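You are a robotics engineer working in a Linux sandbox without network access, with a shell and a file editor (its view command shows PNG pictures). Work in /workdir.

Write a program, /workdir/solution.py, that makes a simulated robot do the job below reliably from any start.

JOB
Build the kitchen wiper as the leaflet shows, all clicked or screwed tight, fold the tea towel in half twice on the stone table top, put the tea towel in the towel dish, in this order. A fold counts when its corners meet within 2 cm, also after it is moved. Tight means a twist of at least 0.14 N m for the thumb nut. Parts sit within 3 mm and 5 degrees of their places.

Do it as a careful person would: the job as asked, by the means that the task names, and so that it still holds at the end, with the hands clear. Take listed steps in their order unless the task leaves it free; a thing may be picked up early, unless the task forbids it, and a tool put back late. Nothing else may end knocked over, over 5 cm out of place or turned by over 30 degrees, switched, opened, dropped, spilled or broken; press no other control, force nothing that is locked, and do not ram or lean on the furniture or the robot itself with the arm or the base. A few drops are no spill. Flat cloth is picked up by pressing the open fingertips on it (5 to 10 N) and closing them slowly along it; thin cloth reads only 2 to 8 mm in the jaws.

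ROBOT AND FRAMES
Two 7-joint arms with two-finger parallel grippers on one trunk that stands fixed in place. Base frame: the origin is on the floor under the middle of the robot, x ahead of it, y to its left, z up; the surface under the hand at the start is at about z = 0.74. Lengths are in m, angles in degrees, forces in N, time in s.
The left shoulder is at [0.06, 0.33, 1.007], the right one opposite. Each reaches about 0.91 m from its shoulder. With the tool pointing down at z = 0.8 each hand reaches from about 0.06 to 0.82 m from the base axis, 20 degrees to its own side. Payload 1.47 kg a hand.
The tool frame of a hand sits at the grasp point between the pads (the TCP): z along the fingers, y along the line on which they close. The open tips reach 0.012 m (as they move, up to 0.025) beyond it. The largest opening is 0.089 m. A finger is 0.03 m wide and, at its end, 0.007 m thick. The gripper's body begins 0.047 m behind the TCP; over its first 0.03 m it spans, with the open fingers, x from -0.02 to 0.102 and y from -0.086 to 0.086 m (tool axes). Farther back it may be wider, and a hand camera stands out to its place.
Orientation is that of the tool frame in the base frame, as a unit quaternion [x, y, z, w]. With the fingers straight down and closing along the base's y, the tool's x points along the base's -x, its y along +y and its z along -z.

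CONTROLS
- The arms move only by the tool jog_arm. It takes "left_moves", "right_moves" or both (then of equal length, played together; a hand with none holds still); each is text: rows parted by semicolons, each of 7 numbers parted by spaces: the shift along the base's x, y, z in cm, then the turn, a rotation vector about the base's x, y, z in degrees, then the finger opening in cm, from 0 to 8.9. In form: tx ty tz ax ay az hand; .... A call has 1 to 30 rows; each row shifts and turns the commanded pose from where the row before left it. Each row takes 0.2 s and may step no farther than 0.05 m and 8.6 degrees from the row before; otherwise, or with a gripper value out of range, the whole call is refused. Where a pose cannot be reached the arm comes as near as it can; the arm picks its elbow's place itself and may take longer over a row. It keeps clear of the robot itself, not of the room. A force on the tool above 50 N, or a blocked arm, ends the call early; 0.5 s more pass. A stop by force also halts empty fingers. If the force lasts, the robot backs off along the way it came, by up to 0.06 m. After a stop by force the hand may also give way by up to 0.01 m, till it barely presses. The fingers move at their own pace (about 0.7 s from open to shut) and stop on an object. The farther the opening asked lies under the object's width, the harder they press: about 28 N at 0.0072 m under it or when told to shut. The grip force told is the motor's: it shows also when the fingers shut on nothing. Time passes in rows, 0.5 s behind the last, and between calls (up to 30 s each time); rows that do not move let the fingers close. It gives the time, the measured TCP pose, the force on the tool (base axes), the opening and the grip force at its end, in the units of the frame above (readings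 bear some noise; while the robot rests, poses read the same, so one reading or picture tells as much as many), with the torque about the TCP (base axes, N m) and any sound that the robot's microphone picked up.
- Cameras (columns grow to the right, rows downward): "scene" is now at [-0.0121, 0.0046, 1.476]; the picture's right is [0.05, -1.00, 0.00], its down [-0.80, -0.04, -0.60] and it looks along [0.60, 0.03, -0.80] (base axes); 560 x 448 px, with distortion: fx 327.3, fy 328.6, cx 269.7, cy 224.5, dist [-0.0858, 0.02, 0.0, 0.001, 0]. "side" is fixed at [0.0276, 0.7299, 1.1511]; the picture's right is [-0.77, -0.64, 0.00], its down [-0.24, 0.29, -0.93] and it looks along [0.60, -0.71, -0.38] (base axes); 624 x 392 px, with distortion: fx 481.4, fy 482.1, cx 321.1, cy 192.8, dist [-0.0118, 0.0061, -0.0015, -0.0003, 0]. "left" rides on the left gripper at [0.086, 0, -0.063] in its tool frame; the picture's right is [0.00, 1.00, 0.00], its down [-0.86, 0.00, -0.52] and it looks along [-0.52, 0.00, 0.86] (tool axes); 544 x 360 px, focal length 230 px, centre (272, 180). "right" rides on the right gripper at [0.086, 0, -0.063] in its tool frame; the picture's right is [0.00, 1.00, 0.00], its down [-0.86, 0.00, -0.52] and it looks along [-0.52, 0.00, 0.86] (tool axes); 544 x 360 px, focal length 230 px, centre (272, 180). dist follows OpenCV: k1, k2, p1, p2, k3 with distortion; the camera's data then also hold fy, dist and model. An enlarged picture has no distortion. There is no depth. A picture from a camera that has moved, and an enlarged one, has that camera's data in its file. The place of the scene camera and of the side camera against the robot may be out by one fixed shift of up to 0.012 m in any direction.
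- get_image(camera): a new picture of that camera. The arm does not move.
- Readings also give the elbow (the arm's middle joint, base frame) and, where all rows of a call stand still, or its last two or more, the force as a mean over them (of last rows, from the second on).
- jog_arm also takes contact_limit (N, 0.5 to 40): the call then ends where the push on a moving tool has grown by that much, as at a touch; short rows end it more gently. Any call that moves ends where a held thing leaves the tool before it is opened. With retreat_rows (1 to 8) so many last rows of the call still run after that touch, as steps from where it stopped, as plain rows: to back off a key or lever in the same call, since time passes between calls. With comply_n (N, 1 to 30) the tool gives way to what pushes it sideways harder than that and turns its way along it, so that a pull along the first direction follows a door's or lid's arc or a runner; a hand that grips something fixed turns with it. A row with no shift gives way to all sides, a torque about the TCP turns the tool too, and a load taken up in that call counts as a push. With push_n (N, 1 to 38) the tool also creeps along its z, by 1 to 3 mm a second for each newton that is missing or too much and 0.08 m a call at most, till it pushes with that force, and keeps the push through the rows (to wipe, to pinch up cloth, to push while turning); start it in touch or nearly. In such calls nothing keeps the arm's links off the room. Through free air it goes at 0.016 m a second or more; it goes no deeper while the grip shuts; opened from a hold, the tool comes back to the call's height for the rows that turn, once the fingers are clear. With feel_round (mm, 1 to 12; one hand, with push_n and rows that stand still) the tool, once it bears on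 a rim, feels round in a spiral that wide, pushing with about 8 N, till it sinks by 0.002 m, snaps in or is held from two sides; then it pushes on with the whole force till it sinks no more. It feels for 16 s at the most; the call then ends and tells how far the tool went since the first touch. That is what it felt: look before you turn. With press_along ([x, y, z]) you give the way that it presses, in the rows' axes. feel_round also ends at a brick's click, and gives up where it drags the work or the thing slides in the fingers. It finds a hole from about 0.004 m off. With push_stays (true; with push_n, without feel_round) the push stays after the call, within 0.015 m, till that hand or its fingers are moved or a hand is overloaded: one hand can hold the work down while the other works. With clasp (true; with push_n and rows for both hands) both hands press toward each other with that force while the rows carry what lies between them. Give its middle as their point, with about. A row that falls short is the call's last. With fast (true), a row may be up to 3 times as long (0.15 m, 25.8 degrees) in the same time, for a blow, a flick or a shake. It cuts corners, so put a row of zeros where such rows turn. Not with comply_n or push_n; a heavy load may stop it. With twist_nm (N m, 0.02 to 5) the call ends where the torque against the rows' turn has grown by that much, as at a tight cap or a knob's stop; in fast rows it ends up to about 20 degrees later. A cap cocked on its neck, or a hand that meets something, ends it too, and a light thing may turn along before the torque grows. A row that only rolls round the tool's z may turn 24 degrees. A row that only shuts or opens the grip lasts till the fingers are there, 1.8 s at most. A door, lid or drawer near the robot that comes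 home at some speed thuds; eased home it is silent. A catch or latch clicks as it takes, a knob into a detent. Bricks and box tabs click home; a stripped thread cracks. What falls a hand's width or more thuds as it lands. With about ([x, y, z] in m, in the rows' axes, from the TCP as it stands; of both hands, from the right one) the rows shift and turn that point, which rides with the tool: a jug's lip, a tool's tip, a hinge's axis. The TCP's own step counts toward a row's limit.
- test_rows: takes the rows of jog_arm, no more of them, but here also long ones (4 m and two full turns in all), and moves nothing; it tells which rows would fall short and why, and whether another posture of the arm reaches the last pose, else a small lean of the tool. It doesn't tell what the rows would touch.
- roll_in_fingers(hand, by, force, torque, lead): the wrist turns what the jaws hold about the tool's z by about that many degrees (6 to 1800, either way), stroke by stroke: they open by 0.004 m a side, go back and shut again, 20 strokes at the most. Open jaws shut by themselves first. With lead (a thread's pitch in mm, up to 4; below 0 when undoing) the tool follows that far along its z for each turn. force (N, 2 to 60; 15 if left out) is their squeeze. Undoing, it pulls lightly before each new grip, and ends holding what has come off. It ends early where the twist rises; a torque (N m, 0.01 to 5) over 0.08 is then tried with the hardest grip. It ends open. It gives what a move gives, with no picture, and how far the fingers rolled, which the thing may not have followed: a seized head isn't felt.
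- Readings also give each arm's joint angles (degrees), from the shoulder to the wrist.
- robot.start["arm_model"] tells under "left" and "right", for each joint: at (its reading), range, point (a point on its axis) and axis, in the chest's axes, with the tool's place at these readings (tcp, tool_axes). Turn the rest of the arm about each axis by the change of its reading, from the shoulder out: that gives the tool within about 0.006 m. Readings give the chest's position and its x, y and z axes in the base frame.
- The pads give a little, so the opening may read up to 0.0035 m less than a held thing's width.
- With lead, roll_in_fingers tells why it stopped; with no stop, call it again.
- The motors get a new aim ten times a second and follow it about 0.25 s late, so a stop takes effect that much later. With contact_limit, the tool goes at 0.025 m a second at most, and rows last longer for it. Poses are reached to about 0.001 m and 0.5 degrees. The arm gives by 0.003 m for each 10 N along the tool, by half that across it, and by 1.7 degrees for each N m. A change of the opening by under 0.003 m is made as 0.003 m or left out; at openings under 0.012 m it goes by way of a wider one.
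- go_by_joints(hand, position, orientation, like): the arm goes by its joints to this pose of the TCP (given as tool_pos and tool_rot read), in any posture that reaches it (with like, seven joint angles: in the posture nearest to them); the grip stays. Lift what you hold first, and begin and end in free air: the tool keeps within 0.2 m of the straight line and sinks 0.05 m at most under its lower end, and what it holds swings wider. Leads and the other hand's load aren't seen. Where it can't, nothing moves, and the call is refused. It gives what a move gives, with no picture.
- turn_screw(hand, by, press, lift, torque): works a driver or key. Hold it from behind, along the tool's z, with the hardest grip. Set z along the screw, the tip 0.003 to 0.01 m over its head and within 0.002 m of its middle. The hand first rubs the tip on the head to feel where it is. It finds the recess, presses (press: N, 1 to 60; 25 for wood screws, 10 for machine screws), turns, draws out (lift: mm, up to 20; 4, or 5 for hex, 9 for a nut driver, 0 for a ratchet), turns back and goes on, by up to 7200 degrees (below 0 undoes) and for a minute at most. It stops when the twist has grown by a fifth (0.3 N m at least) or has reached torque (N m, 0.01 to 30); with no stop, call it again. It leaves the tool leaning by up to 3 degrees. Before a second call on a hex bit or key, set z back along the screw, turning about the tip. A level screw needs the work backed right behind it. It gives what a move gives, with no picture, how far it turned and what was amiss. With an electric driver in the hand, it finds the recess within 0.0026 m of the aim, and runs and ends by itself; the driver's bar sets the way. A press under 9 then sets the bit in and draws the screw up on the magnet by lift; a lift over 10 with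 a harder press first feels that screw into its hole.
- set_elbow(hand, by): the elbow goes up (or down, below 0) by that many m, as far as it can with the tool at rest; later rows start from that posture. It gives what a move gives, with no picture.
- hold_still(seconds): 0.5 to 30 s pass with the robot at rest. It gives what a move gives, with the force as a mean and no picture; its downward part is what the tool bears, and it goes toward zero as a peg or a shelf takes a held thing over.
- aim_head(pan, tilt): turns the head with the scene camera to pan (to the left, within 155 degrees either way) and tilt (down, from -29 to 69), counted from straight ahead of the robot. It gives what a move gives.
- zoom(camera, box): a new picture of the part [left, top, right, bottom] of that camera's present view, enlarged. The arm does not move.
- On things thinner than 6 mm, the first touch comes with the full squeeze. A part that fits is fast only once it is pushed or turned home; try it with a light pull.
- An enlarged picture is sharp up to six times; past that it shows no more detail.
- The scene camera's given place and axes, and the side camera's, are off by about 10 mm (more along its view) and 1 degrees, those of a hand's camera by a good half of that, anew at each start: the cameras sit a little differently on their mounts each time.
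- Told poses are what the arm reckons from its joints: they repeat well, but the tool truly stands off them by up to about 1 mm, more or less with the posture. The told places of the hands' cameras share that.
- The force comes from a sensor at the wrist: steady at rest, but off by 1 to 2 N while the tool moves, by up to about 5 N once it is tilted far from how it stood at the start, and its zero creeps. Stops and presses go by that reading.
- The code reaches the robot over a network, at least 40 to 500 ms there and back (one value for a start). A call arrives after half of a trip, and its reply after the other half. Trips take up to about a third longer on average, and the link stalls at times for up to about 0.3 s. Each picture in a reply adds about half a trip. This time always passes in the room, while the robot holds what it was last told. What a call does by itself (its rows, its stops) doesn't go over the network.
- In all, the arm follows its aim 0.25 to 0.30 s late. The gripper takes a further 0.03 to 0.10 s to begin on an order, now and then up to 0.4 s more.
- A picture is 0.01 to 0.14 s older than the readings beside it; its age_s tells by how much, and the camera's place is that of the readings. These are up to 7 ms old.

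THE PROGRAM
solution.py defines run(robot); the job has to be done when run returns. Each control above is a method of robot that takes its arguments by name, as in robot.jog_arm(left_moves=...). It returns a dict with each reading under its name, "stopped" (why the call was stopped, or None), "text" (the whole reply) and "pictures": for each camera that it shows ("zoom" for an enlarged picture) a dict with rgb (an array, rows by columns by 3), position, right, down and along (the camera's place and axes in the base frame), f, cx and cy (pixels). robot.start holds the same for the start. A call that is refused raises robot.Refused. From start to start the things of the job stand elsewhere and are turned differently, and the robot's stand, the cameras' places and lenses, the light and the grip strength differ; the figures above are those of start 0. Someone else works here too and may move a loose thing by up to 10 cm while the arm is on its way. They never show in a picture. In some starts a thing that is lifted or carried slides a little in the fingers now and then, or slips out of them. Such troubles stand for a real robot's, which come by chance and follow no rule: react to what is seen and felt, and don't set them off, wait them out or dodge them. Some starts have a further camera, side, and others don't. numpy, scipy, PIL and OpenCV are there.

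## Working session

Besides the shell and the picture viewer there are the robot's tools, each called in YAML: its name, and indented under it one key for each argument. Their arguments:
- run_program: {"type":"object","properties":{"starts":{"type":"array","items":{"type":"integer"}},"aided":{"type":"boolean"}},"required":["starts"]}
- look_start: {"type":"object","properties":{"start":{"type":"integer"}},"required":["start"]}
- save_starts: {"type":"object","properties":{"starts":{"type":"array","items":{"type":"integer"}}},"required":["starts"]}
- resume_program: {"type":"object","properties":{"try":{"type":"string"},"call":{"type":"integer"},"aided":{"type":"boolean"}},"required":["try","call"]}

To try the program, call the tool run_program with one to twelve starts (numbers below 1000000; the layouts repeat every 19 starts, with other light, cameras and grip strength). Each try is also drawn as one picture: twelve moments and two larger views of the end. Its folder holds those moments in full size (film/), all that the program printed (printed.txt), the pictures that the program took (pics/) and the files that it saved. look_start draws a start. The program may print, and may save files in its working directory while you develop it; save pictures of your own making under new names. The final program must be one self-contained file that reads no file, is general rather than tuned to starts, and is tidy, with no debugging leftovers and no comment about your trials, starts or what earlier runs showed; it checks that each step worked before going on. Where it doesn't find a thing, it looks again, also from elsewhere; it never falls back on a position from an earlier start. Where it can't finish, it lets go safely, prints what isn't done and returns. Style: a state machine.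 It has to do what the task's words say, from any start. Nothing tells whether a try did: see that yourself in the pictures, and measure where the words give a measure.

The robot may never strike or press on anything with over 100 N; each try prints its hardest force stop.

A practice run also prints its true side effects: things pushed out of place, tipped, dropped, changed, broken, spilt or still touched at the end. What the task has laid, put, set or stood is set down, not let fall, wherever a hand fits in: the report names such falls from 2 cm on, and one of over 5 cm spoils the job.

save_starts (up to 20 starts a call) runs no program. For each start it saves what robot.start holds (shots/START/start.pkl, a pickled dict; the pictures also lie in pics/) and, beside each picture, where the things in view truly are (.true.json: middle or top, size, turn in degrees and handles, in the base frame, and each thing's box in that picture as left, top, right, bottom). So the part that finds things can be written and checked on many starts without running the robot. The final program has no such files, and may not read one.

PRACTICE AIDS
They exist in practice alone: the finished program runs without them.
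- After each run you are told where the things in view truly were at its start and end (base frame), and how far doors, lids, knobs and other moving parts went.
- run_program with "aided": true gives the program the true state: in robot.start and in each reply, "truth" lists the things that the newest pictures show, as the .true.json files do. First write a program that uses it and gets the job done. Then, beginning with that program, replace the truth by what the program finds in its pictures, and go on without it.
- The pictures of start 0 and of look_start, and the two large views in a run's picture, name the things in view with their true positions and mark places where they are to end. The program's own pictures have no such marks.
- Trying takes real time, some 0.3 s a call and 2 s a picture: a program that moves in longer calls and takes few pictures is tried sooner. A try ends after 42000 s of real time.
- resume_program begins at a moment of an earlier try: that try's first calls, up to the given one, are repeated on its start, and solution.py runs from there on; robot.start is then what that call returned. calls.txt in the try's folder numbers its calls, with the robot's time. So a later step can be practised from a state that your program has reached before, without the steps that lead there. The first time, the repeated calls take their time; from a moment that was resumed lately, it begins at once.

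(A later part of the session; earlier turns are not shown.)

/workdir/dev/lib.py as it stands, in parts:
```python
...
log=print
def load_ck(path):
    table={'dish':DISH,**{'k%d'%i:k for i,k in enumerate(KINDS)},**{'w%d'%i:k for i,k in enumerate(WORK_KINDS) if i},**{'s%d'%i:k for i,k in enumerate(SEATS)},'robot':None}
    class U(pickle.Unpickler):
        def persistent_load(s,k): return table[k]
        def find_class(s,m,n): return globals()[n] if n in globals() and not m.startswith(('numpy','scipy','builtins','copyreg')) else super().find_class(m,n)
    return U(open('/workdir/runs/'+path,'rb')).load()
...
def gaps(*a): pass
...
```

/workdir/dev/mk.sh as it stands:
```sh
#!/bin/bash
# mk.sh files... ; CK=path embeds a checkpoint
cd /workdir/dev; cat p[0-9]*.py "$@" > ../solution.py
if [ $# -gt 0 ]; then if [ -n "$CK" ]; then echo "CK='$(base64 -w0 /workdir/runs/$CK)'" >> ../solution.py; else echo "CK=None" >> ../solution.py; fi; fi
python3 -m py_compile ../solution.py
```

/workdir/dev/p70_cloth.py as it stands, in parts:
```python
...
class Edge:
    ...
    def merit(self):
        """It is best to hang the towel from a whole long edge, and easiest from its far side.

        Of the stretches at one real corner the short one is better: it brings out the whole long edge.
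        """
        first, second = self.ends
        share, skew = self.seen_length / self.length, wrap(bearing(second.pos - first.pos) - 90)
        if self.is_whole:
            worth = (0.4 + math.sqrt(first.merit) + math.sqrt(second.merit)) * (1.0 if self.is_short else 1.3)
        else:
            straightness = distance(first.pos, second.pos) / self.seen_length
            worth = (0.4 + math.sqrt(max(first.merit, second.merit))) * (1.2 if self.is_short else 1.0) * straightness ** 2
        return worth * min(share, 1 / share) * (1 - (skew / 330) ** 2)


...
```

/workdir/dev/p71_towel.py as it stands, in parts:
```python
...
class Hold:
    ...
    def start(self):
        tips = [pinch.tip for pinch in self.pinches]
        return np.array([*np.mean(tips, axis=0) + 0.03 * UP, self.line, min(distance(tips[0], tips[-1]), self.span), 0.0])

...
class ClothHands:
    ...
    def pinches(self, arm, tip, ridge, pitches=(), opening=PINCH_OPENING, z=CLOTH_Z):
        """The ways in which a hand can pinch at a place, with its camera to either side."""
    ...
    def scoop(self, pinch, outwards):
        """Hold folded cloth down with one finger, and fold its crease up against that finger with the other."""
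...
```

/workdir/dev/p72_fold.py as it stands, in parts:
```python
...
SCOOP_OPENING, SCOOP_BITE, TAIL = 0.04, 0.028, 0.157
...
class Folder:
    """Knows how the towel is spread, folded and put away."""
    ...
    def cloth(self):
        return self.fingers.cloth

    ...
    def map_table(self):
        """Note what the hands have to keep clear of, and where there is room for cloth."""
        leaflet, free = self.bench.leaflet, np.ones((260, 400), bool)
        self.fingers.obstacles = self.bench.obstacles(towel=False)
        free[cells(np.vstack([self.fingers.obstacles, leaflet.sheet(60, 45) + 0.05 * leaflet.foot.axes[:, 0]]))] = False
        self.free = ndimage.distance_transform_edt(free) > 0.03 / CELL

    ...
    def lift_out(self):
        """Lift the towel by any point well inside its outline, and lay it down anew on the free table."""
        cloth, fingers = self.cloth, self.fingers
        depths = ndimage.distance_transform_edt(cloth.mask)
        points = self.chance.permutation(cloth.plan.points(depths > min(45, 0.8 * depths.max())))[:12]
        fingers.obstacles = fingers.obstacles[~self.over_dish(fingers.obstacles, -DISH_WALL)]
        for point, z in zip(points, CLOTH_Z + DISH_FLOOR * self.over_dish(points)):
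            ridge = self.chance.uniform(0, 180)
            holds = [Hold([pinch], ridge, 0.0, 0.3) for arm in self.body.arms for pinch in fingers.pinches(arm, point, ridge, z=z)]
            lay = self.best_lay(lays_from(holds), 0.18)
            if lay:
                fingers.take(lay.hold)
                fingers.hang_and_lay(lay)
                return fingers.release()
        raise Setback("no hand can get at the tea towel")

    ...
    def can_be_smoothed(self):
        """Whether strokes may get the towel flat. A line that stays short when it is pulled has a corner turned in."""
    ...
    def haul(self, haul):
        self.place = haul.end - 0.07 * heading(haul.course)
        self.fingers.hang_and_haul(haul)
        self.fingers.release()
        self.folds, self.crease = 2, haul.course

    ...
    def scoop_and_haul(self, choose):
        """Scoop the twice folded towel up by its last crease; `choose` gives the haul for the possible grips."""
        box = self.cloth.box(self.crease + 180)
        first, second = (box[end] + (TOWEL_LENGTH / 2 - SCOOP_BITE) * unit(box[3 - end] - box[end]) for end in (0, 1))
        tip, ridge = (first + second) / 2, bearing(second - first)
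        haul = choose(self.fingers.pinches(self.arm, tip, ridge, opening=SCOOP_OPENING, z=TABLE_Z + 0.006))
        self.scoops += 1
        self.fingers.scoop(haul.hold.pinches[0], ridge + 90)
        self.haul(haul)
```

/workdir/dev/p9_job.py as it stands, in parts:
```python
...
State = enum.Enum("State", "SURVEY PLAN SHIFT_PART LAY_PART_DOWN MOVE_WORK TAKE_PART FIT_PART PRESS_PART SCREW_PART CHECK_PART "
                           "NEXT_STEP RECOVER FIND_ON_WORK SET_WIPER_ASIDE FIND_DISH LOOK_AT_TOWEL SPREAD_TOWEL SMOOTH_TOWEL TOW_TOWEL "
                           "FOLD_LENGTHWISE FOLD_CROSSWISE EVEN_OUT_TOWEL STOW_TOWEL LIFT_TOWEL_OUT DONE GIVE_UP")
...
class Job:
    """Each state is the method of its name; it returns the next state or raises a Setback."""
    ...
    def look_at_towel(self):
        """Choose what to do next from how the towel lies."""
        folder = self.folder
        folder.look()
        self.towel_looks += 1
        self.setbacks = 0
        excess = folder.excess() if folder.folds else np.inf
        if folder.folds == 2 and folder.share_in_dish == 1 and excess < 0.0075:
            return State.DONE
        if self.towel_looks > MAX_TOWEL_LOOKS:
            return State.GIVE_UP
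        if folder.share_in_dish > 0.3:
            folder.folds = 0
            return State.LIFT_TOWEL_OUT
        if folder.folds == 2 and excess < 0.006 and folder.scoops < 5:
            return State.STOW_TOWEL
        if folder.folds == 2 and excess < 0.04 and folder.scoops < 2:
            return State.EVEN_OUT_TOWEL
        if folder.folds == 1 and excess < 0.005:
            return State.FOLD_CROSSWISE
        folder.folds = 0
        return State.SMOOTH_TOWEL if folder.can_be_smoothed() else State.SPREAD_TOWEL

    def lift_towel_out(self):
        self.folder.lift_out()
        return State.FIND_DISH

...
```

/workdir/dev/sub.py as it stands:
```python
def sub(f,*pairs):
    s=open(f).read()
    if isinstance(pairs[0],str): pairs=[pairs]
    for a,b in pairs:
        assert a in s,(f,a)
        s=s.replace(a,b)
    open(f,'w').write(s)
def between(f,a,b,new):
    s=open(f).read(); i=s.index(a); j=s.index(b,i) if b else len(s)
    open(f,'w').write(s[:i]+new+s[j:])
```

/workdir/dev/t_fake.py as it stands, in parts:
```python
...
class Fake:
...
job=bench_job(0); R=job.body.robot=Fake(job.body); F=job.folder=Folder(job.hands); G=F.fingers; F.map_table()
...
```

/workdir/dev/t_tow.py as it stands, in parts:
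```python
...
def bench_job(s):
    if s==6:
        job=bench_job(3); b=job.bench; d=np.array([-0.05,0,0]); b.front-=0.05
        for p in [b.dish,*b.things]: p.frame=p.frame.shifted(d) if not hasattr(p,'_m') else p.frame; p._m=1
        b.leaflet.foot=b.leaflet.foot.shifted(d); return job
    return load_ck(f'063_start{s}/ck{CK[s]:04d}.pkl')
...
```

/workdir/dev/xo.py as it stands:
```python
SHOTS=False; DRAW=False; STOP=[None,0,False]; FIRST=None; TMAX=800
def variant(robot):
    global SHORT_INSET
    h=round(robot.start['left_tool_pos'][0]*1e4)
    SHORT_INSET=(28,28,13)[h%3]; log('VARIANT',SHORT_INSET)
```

```bash
cd /workdir/dev; cat > /tmp/e.py <<'E'
from sub import *
between('p9_job.py','        if folder.share_in_dish > 0.3:','    def lift_towel_out','''        if folder.folds == 2 and folder.share_in_dish < 0.3:
            if excess < 0.006 and folder.scoops < 5:
                return State.STOW_TOWEL
            if excess < 0.04 and folder.scoops < 2:
                return State.EVEN_OUT_TOWEL
        if folder.folds == 2 or folder.share_in_dish >= 0.3:
            return State.LIFT_TOWEL_OUT
        if folder.folds == 1 and excess < 0.005:
            return State.FOLD_CROSSWISE
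        folder.folds = 0
        return State.SMOOTH_TOWEL if folder.can_be_smoothed() else State.SPREAD_TOWEL

''')
sub('p72_fold.py','''        cloth, fingers = self.cloth, self.fingers
        depths''','''        cloth, fingers, self.folds = self.cloth, self.fingers, 0
        depths''')
sub('p70_cloth.py','(1.0 if self.is_short else 1.3)','(1.0 if self.is_short else 1.4)')
open('xo.py','w').write('''SHOTS=False; DRAW=False; STOP=[None,0,False]; FIRST=None; TMAX=1250
CYC=[0,0,0]
def variant(robot):
    CYC[1]=round(robot.start['left_tool_pos'][0]*1e4)
_lat=Job.look_at_towel
def _look(self):
    global SCOOP_BITE,SCOOP_OPENING,SCOOP_LEAN,SCOOP_PRESS
    F=self.folder
    if CYC[0]<12: F.scoops=0
    r=_lat(self)
    if r in (State.STOW_TOWEL,State.EVEN_OUT_TOWEL):
        v=(CYC[0]*(1,5)[CYC[1]//6%2]+CYC[1])%6; CYC[0]+=1
        SCOOP_BITE=(0.021,0.028,0.04)[v%3]; SCOOP_OPENING=SCOOP_BITE+0.012
        SCOOP_LEAN,SCOOP_PRESS=((4,0.0),(1.5,0.0025))[v%2]; log('VARIANT',SCOOP_BITE,SCOOP_LEAN)
        if CYC[0]<=12: return State.EVEN_OUT_TOWEL
    if r is State.DONE and not CYC[2]:
        CYC[2]=1; log('FIRSTDONE'); return State.LIFT_TOWEL_OUT
    return r
Job.look_at_towel=_look
_eo=Job.even_out_towel
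def _even(self):
    _eo(self); return State.LOOK_AT_TOWEL
Job.even_out_towel=_even
''')
sub('p72_fold.py','''        self.fingers.scoop(haul.hold.pinches[0], ridge + 90)
''','''        self.fingers.scoop(haul.hold.pinches[0], ridge + 90)
        gaps(self.body, "scooped", haul)
''')
E
PYTHONPATH=. python3 /tmp/e.py; python3 - <<'E'
import numpy as np
for b in (0.021,0.028,0.04): print(np.arange(b+0.012,0.0115,-0.004))
E
cat >> t_fake.py <<'E'
d=job.bench.dish.frame
pl=G.cloth.plan
import inspect; print(inspect.getsource(flat) if 0 else '')
E
sed -i '$d' t_fake.py; sed -i '$d' t_fake.py; sed -i '$d' t_fake.py; python3 t_fake.py | tail; cat lib.py | cut -c1-200; sed -n 1,30p t_dec.py | cut -c1-200
```

```text
[0.033 0.029 0.025 0.021 0.017 0.013]
[0.04  0.036 0.032 0.028 0.024 0.02  0.016 0.012]
[0.052 0.048 0.044 0.04  0.036 0.032 0.028 0.024 0.02  0.016 0.012]
  slack [3.0, 1.0, 2.9, 0.9, 3.1, 2.9] [1.0, 1.0, 0.0, 1.0]
False
  slack [3.0, 1.0, 2.9, 0.9, 3.1, 2.9] [1.0, 1.0, 0.0, 1.0]
  slack [3.0, 1.0, 2.9, 0.9, 3.1, 2.9] [1.0, 1.0, 0.0, 1.0]
False
  edges [(3.35, False, 0.358), (2.16, True, 0.255), (1.29, True, 0.234), (1.26, True, 0.216), (1.18, False, 0.309), (1.18, True, 0.202), (1.18, True, 0.196), (1.11, False, 0.292), (1.02, False, 0.269), (1.02, True, 0.176), (0.96, False, 0.252), (0.93, False, 0.344), (0.89, False, 0.382), (0.87, False, 0.23), (0.84, False, 0.298), (0.8, False, 0.212), (0.74, False, 0.266), (0.71, False, 0.19), (0.65, False, 0.172), (0.63, False, 0.226), (0.51, False, 0.186), (0.45, True, 0.243), (0.37, True, 0.203), (0.37, True, 0.203), (0.37, True, 0.249), (0.32, True, 0.236), (0.31, True, 0.203), (0.31, True, 0.242), (0.3, True, 0.209), (0.3, True, 0.24), (0.29, True, 0.241), (0.28, True, 0.165), (0.27, True, 0.203), (0.26, True, 0.196), (0.26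, True, 0.242), (0.26, True, 0.202), (0.25, True, 0.242), (0.25, True, 0.2), (0.24, True, 0.202), (0.22, True, 0.202)]
  lay [ 0.58  -0.     0.747] 0 10 tried 0
import glob,os,pickle,json,sys
_d=os.path.dirname(os.path.abspath(__file__))
for _f in sorted(glob.glob(_d+'/p[0-9]*.py')):
    exec(compile(open(_f).read(),_f,'exec'))
np.set_printoptions(precision=4,suppress=True,linewidth=170)
from PIL import Image
def overlay(view,items,scale=2):
    im=cv2.resize(np.clip(view.colour*140,0,255).astype(np.uint8),None,fx=scale,fy=scale,interpolation=cv2.INTER_CUBIC)
    for shape,frame,*bl in items:
        for p in view.outline(shape,frame,*bl)[3]:
            cv2.circle(im,tuple(np.round(((p+0.5)*scale-0.5)*8).astype(int).tolist()),6,(0,255,0),-1,cv2.LINE_AA,3)
    return im
def sheet(ims,cols=3,out='/workdir/pics/m.png',scale=1):
    if scale!=1: ims=[cv2.resize(i,None,fx=scale,fy=scale,interpolation=cv2.INTER_AREA) for i in ims]
    h=max(i.shape[0] for i in ims); w=max(i.shape[1] for i in ims)
    W=np.zeros((h*((len(ims)+cols-1)//cols),w*min(cols,len(ims)),3),np.uint8)
    for j,i in enumerate(ims): W[h*(j//cols):h*(j//cols)+i.shape[0],w*(j%cols):w*(j%cols)+i.shape[1]]=i
    Image.fromarray(W).save(out)
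def load_pic(path):
    p=json.load(open(path[:-4]+'.json')); p['rgb']=np.array(Image.open(path).convert('RGB')); return p
def true_things(s):
    th={}
    for f in sorted(glob.glob(f'/workdir/shots/{s%19}/pics/*.true.json')):
        for t in json.load(open(f))['things']: th[(t['name'],tuple(t.get('centre',t.get('top'))))]=t
    return list(th.values())
def true_frame(t):
    f=Frame.level(at_height(t['centre'],0.74),t['yaw'])
    o={'rubber strip':4,'wiper handle':-93.75}.get(t['name'],0)
    return Frame(f.world([0,o*MM,0]),f.axes)
log=print
def load_ck(path):
    table={'dish':DISH,**{'k%d'%i:k for i,k in enumerate(KINDS)},**{'w%d'%i:k for i,k in enumerate(WORK_KINDS) if i},**{'s%d'%i:k for i,k in enumerate(SEATS)},'robot':None}
    class U(pickle.Unpickler):
        def persistent_load(s,k): return table[k]
        def find_class(s,m,n): return globals()[n] if n in globals() and not m.startswith(('numpy','scipy','builtins','copyreg')) else super().find_class(m,n)
    return U(open('/workdir/runs/'+path,'rb')).load()
def draw(*a): pass
COUNT=[0]
def shot(*a): pass
def seen(*a): pass
def gaps(*a): pass
def load_cloth(path,remask=False):
    z=np.load(path); pl=Plan.__new__(Plan); pl.step=MM; pl.z=float(z['z']); pl.low=z['low']; pl.raw=z['raw'].astype(np.float32)/160; pl.colour=z['colour'].astype(np.float32)/160; pl.seen=z['seen']
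    c=Cloth(pl,z['mask']); c.true=z['true']; return c
# offline: decisions on saved plans:  t_dec.py run_startS[:n,n] ...
exec(open('/workdir/dev/t_sp.py').read().split("CK={")[0])
def one(a):
    run,n=a; cks=sorted(glob.glob(f'/workdir/runs/{run}/ck*.pkl')); job=load_ck(cks[-1].split('runs/')[1]); F=dry(job); G=F.fingers
    c=G.cloth=load_cloth(f'/workdir/runs/{run}/s{n:02d}_plan.npz'); pl=c.plan
    if F.can_be_smoothed() and not os.environ.get('ALL'): return None
    im=np.clip(pl.raw*200,0,255).astype(np.uint8); im[~pl.seen]=0; P=lambda p:tuple(pl.pixels(p).round().astype(int).tolist()); txt=['']
    def take(h):
        for p in h.pinches: cv2.circle(im,P(p.tip),8,(255,0,255),2)
        txt[0]='take%d'%len(h.pinches); raise Done
    def slide(*s,**k):
        try: return ClothHands.slide(G,*s,**k)
        except Done:
            for a,b,*t in s: cv2.arrowedLine(im,P(a),P(b),(0,0,255),2)
            txt[0]='tow' if t else 'tug'; raise
    G.take,G.slide=take,slide; t=time.time()
    try: F.open_up()
    except Done: pass
    except Setback as e: txt[0]='SETBACK'
    for k in c.corners: cv2.circle(im,P(k.pos),5,(255,128,0),2)
    if c.edges:
        e=max(c.edges,key=lambda e:e.merit); cv2.line(im,P(e.ends[0].pos),P(e.ends[1].pos),(255,0,0),2); txt[0]+=' %.2f%s'%(e.merit,'LS'[int(e.is_short)])
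    m=np.array(P(c.middle)); h=240; im=np.pad(im,((h,h),(h,h),(0,0)))[m[1]+20:m[1]+2*h-20,m[0]:m[0]+2*h]
    im=np.ascontiguousarray(im[::-1,::-1]); cv2.putText(im,'%s:%d %s %.0fs'%(run.replace('start',''),n,txt[0],time.time()-t),(4,24),0,0.8,(255,0,0),2); return im
if __name__=='__main__':
    log=lambda *a:None; jobs=[]
    for a in sys.argv[1:]:
        run,*ns=a.split(':'); jobs+=[(run,int(n)) for n in (ns[0].split(',') if ns else [f[-11:-9] for f in sorted(glob.glob(f'/workdir/runs/{run}/s*_plan.npz'))])]
    import multiprocessing as mp
    with mp.Pool(2) as p: ims=[i for i in p.map(one,jobs) if i is not None]Traceback (most recent call last):
  File "/workdir/dev/t_fake.py", line 24, in <module>
    R.fail=1; print(F.can_be_smoothed()); job.smooth_towel(); print(F.can_be_smoothed()); R.fail=1; job.spread_towel(); F.lift_out(); G.cloth=flat(fr,0.34); job.tow_towel(); job.fold_lengthwise()
                                                                                                    ~~~~~~~~~~~~~~~~^^
  File "/workdir/dev/p9_job.py", line 156, in spread_towel
    self.folder.open_up()
    ~~~~~~~~~~~~~~~~~~~^^
  File "/workdir/dev/p72_fold.py", line 248, in open_up
    if not (edges and (self.tug(edges[0]) or any(map(self.spread, good)) or self.tow(self.pinch_places(edges[0])[1], True)
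                                             ~~~^^^^^^^^^^^^^^^^^^^^^^^^
  File "/workdir/dev/p72_fold.py", line 151, in spread
    self.fingers.take(lay.hold)
    ~~~~~~~~~~~~~~~~~^^^^^^^^^^
  File "/workdir/dev/p71_towel.py", line 370, in take
    self.hover(first.arm, first.pose, first.opening, alone=True)
    ~~~~~~~~~~^^^^^^^^^^^^^^^^^^^^^^^^^^^^^^^^^^^^^^^^^^^^^^^^^^
  File "/workdir/dev/t_fake.py", line 21, in <lambda>
    ClothHands.hover=lambda self,arm,pose,opening,alone:self.hands.go(arm,pose.raised(CLOTH_HOVER),opening,alone)
                                                        ~~~~~~~~~~~~~^^^^^^^^^^^^^^^^^^^^^^^^^^^^^^^^^^^^^^^^^^^^
  File "/workdir/dev/p5_hands.py", line 105, in go
    self.park(self.body.other(arm))
    ~~~~~~~~~^^^^^^^^^^^^^^^^^^^^^^
  File "/workdir/dev/p5_hands.py", line 82, in park
    parking, was_contorted = PARKING[arm.side], arm.is_contorted
                                                ^^^^^^^^^^^^^^^^
  File "/workdir/dev/p1_motion.py", line 78, in is_contorted
    return self.is_stuck or max(abs(upper_arm), abs(forearm)) > 45 or wrist < 5 or elbow < 20
           ^^^^^^^^^^^^^
AttributeError: 'Arm' object has no attribute 'is_stuck'
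```

```bash
cd /workdir/dev; echo 'Arm.is_stuck=False; Folder.scoops=0' >> lib.py; python3 t_fake.py | tail -5 | cut -c1-200
cat > t_lift.py <<'E'
# offline: stow / even_out / lift_out on the last packets of runs
exec(open('/workdir/dev/t_fake.py').read().split("job=bench_job(0)")[0])
import time
for run in sys.argv[1:]:
    cks=sorted(glob.glob(f'/workdir/runs/{run}/ck*.pkl')); job=load_ck(cks[-1].split('runs/')[1]); job.body.robot=Fake(job.body)
    F=job.folder=Folder(job.hands); G=F.fingers; print('==',run,job.bench.front)
    cl=[c for c in map(load_cloth,sorted(glob.glob(f'/workdir/runs/{run}/s*_plan.npz'))[-3:]) if c.lies_open<0.3]
    for c in cl[:1]+cl[-1:]:
        G.cloth=c; F.map_table(); F.folds=2; F.crease=0; print(' share',F.share_in_dish)
        for f in ([job.lift_towel_out] if F.share_in_dish>0.3 else [job.even_out_towel,job.stow_towel]):
            t=time.time(); F.map_table()
            try: f()
            except Setback as e: print('SETBACK',e)
            if time.time()-t>3: print('   %.0f s'%(time.time()-t))
E
python3 t_lift.py 068_start{39,40,42,43,47,48,51,55} 067_start{6,11,16,20} | grep -v SCOOP
```

```text
  haul [ 0.55  -0.1    0.754] 0 170 270 120 tilt 0
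  uneven 0.0 [-0.8422 -0.8585  0.5   ]
  haul [ 0.5927 -0.5082  0.758 ] -4 -100 -94 122 tilt 0
SCOOP [0. 0. 0.] 0.0 1.5
128
== 068_start39 0.44
 share 0.0
  haul [ 0.65  -0.1    0.754] 0 -90 -90 73 tilt 0
  haul [ 0.7516 -0.4959  0.758 ] 1 90 91 112 tilt 0
 share 1.0
  lay [0.56  0.15  0.747] 90 50 tried 0
  uneven 0.0 [-0.9193  0.2694 -3.5   ]
== 068_start40 0.33799999999999997
 share 0.0
  haul [ 0.548 -0.1    0.754] 0 -87 -90 71 tilt 0
  haul [ 0.6742 -0.4998  0.758 ] -7 -87 -97 115 tilt 0
 share 1.0
  lay [ 0.548 -0.12   0.747] -75 0 tried 0
  uneven 0.0 [-0.9059  0.3051 -3.5   ]
== 068_start42 0.39
 share 0.0
  haul [ 0.6   -0.1    0.754] 0 -87 -90 73 tilt 0
  haul [ 0.7654 -0.4648  0.758 ] -8 -87 -98 102 tilt 0
 share 1.0
  lay [ 0.525 -0.12   0.747] -90 -77 tried 0
  uneven 0.0 [-0.9389  0.178  -3.5   ]
== 068_start43 0.29200000000000004
 share 0.0
  haul [ 0.502 -0.1    0.754] 0 -86 -90 70 tilt 0
  haul [ 0.6683 -0.4824  0.758 ] 1 94 91 116 tilt 0
 share 1.0
  lay [ 0.652 -0.     0.747] 0 25 tried 0
  uneven 0.0 [-0.922   0.2818 -3.5   ]
== 068_start47 0.388
 share 0.9642857142857143
  lay [0.523 0.15  0.747] 90 69 tried 0
  uneven 0.0 [-1.0296  0.364  -3.5   ]
 share 0.9642301710730948
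  lay [0.523 0.15  0.747] 90 73 tried 0
  uneven 0.0 [-0.904   0.3317 -3.5   ]
== 068_start48 0.33999999999999997
 share 0.0
  haul [ 0.55  -0.1    0.754] 0 -86 -90 72 tilt 0
  haul [ 0.7331 -0.5126  0.758 ] -7 -86 -97 117 tilt 0
 share 1.0
  lay [ 0.55  -0.12   0.747] -75 -20 tried 0
  uneven 0.0 [-0.9241  0.24   -3.5   ]
== 068_start51 0.39
 share 0.0
  haul [ 0.6   -0.1    0.754] 0 -85 -90 74 tilt 0
  haul [ 0.6617 -0.4566  0.758 ] -1 95 89 112 tilt 0
 share 1.0
  lay [ 0.525 -0.12   0.747] -90 -17 tried 0
  uneven 0.0 [-0.937   0.2042 -3.5   ]
== 068_start55 0.388
 share 0.0
  haul [ 0.598 -0.1    0.754] 0 -87 -90 73 tilt 0
  haul [ 0.7257 -0.4779  0.758 ] 6 93 96 112 tilt 0
 share 1.0
  lay [0.523 0.15  0.747] 90 50 tried 0
  uneven 0.0 [-0.929   0.2049 -3.5   ]
== 067_start6 0.24
 share 0.0
  haul [ 0.45  -0.1    0.754] 0 -86 -90 68 tilt 0
  haul [ 0.5543 -0.4416  0.758 ] 3 94 93 117 tilt 15
 share 1.0
  lay [ 0.585 -0.12   0.747] -60 -9 tried 0
  uneven 0.0 [-0.9281  0.2564 -3.5   ]
== 067_start11 0.242
 share 0.0
  haul [ 0.452 -0.1    0.754] 0 -88 -90 68 tilt 0
  haul [ 0.5445 -0.4722  0.758 ] -10 -88 -100 109 tilt 15
 share 1.0
  lay [0.572 0.12  0.747] 60 31 tried 0
  uneven 0.0 [-0.9053  0.3147 -3.5   ]
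== 067_start16 0.29200000000000004
 share 0.0
  haul [ 0.502 -0.1    0.754] 0 -87 -90 70 tilt 0
  haul [ 0.5635 -0.4633  0.758 ] -11 -87 -101 105 tilt 15
 share 1.0
  lay [ 0.577 -0.12   0.747] -60 -9 tried 0
  uneven 0.0 [-0.9332  0.2463 -3.5   ]
== 067_start20 0.44
 share 0.0
  haul [ 0.65  -0.1    0.754] 0 -88 -90 74 tilt 0
  haul [ 0.751  -0.4958  0.758 ] 1 92 91 110 tilt 0
 share 1.0
  lay [0.56  0.15  0.747] 90 85 tried 0
  uneven 0.0 [-0.9398  0.2183 -3.5   ]
```

```bash
cd /workdir/dev; ./mk.sh xdev.py xj.py xo.py; python3 -m pyflakes ../solution.py 2>/dev/null | head
```

```text
(no output)
```

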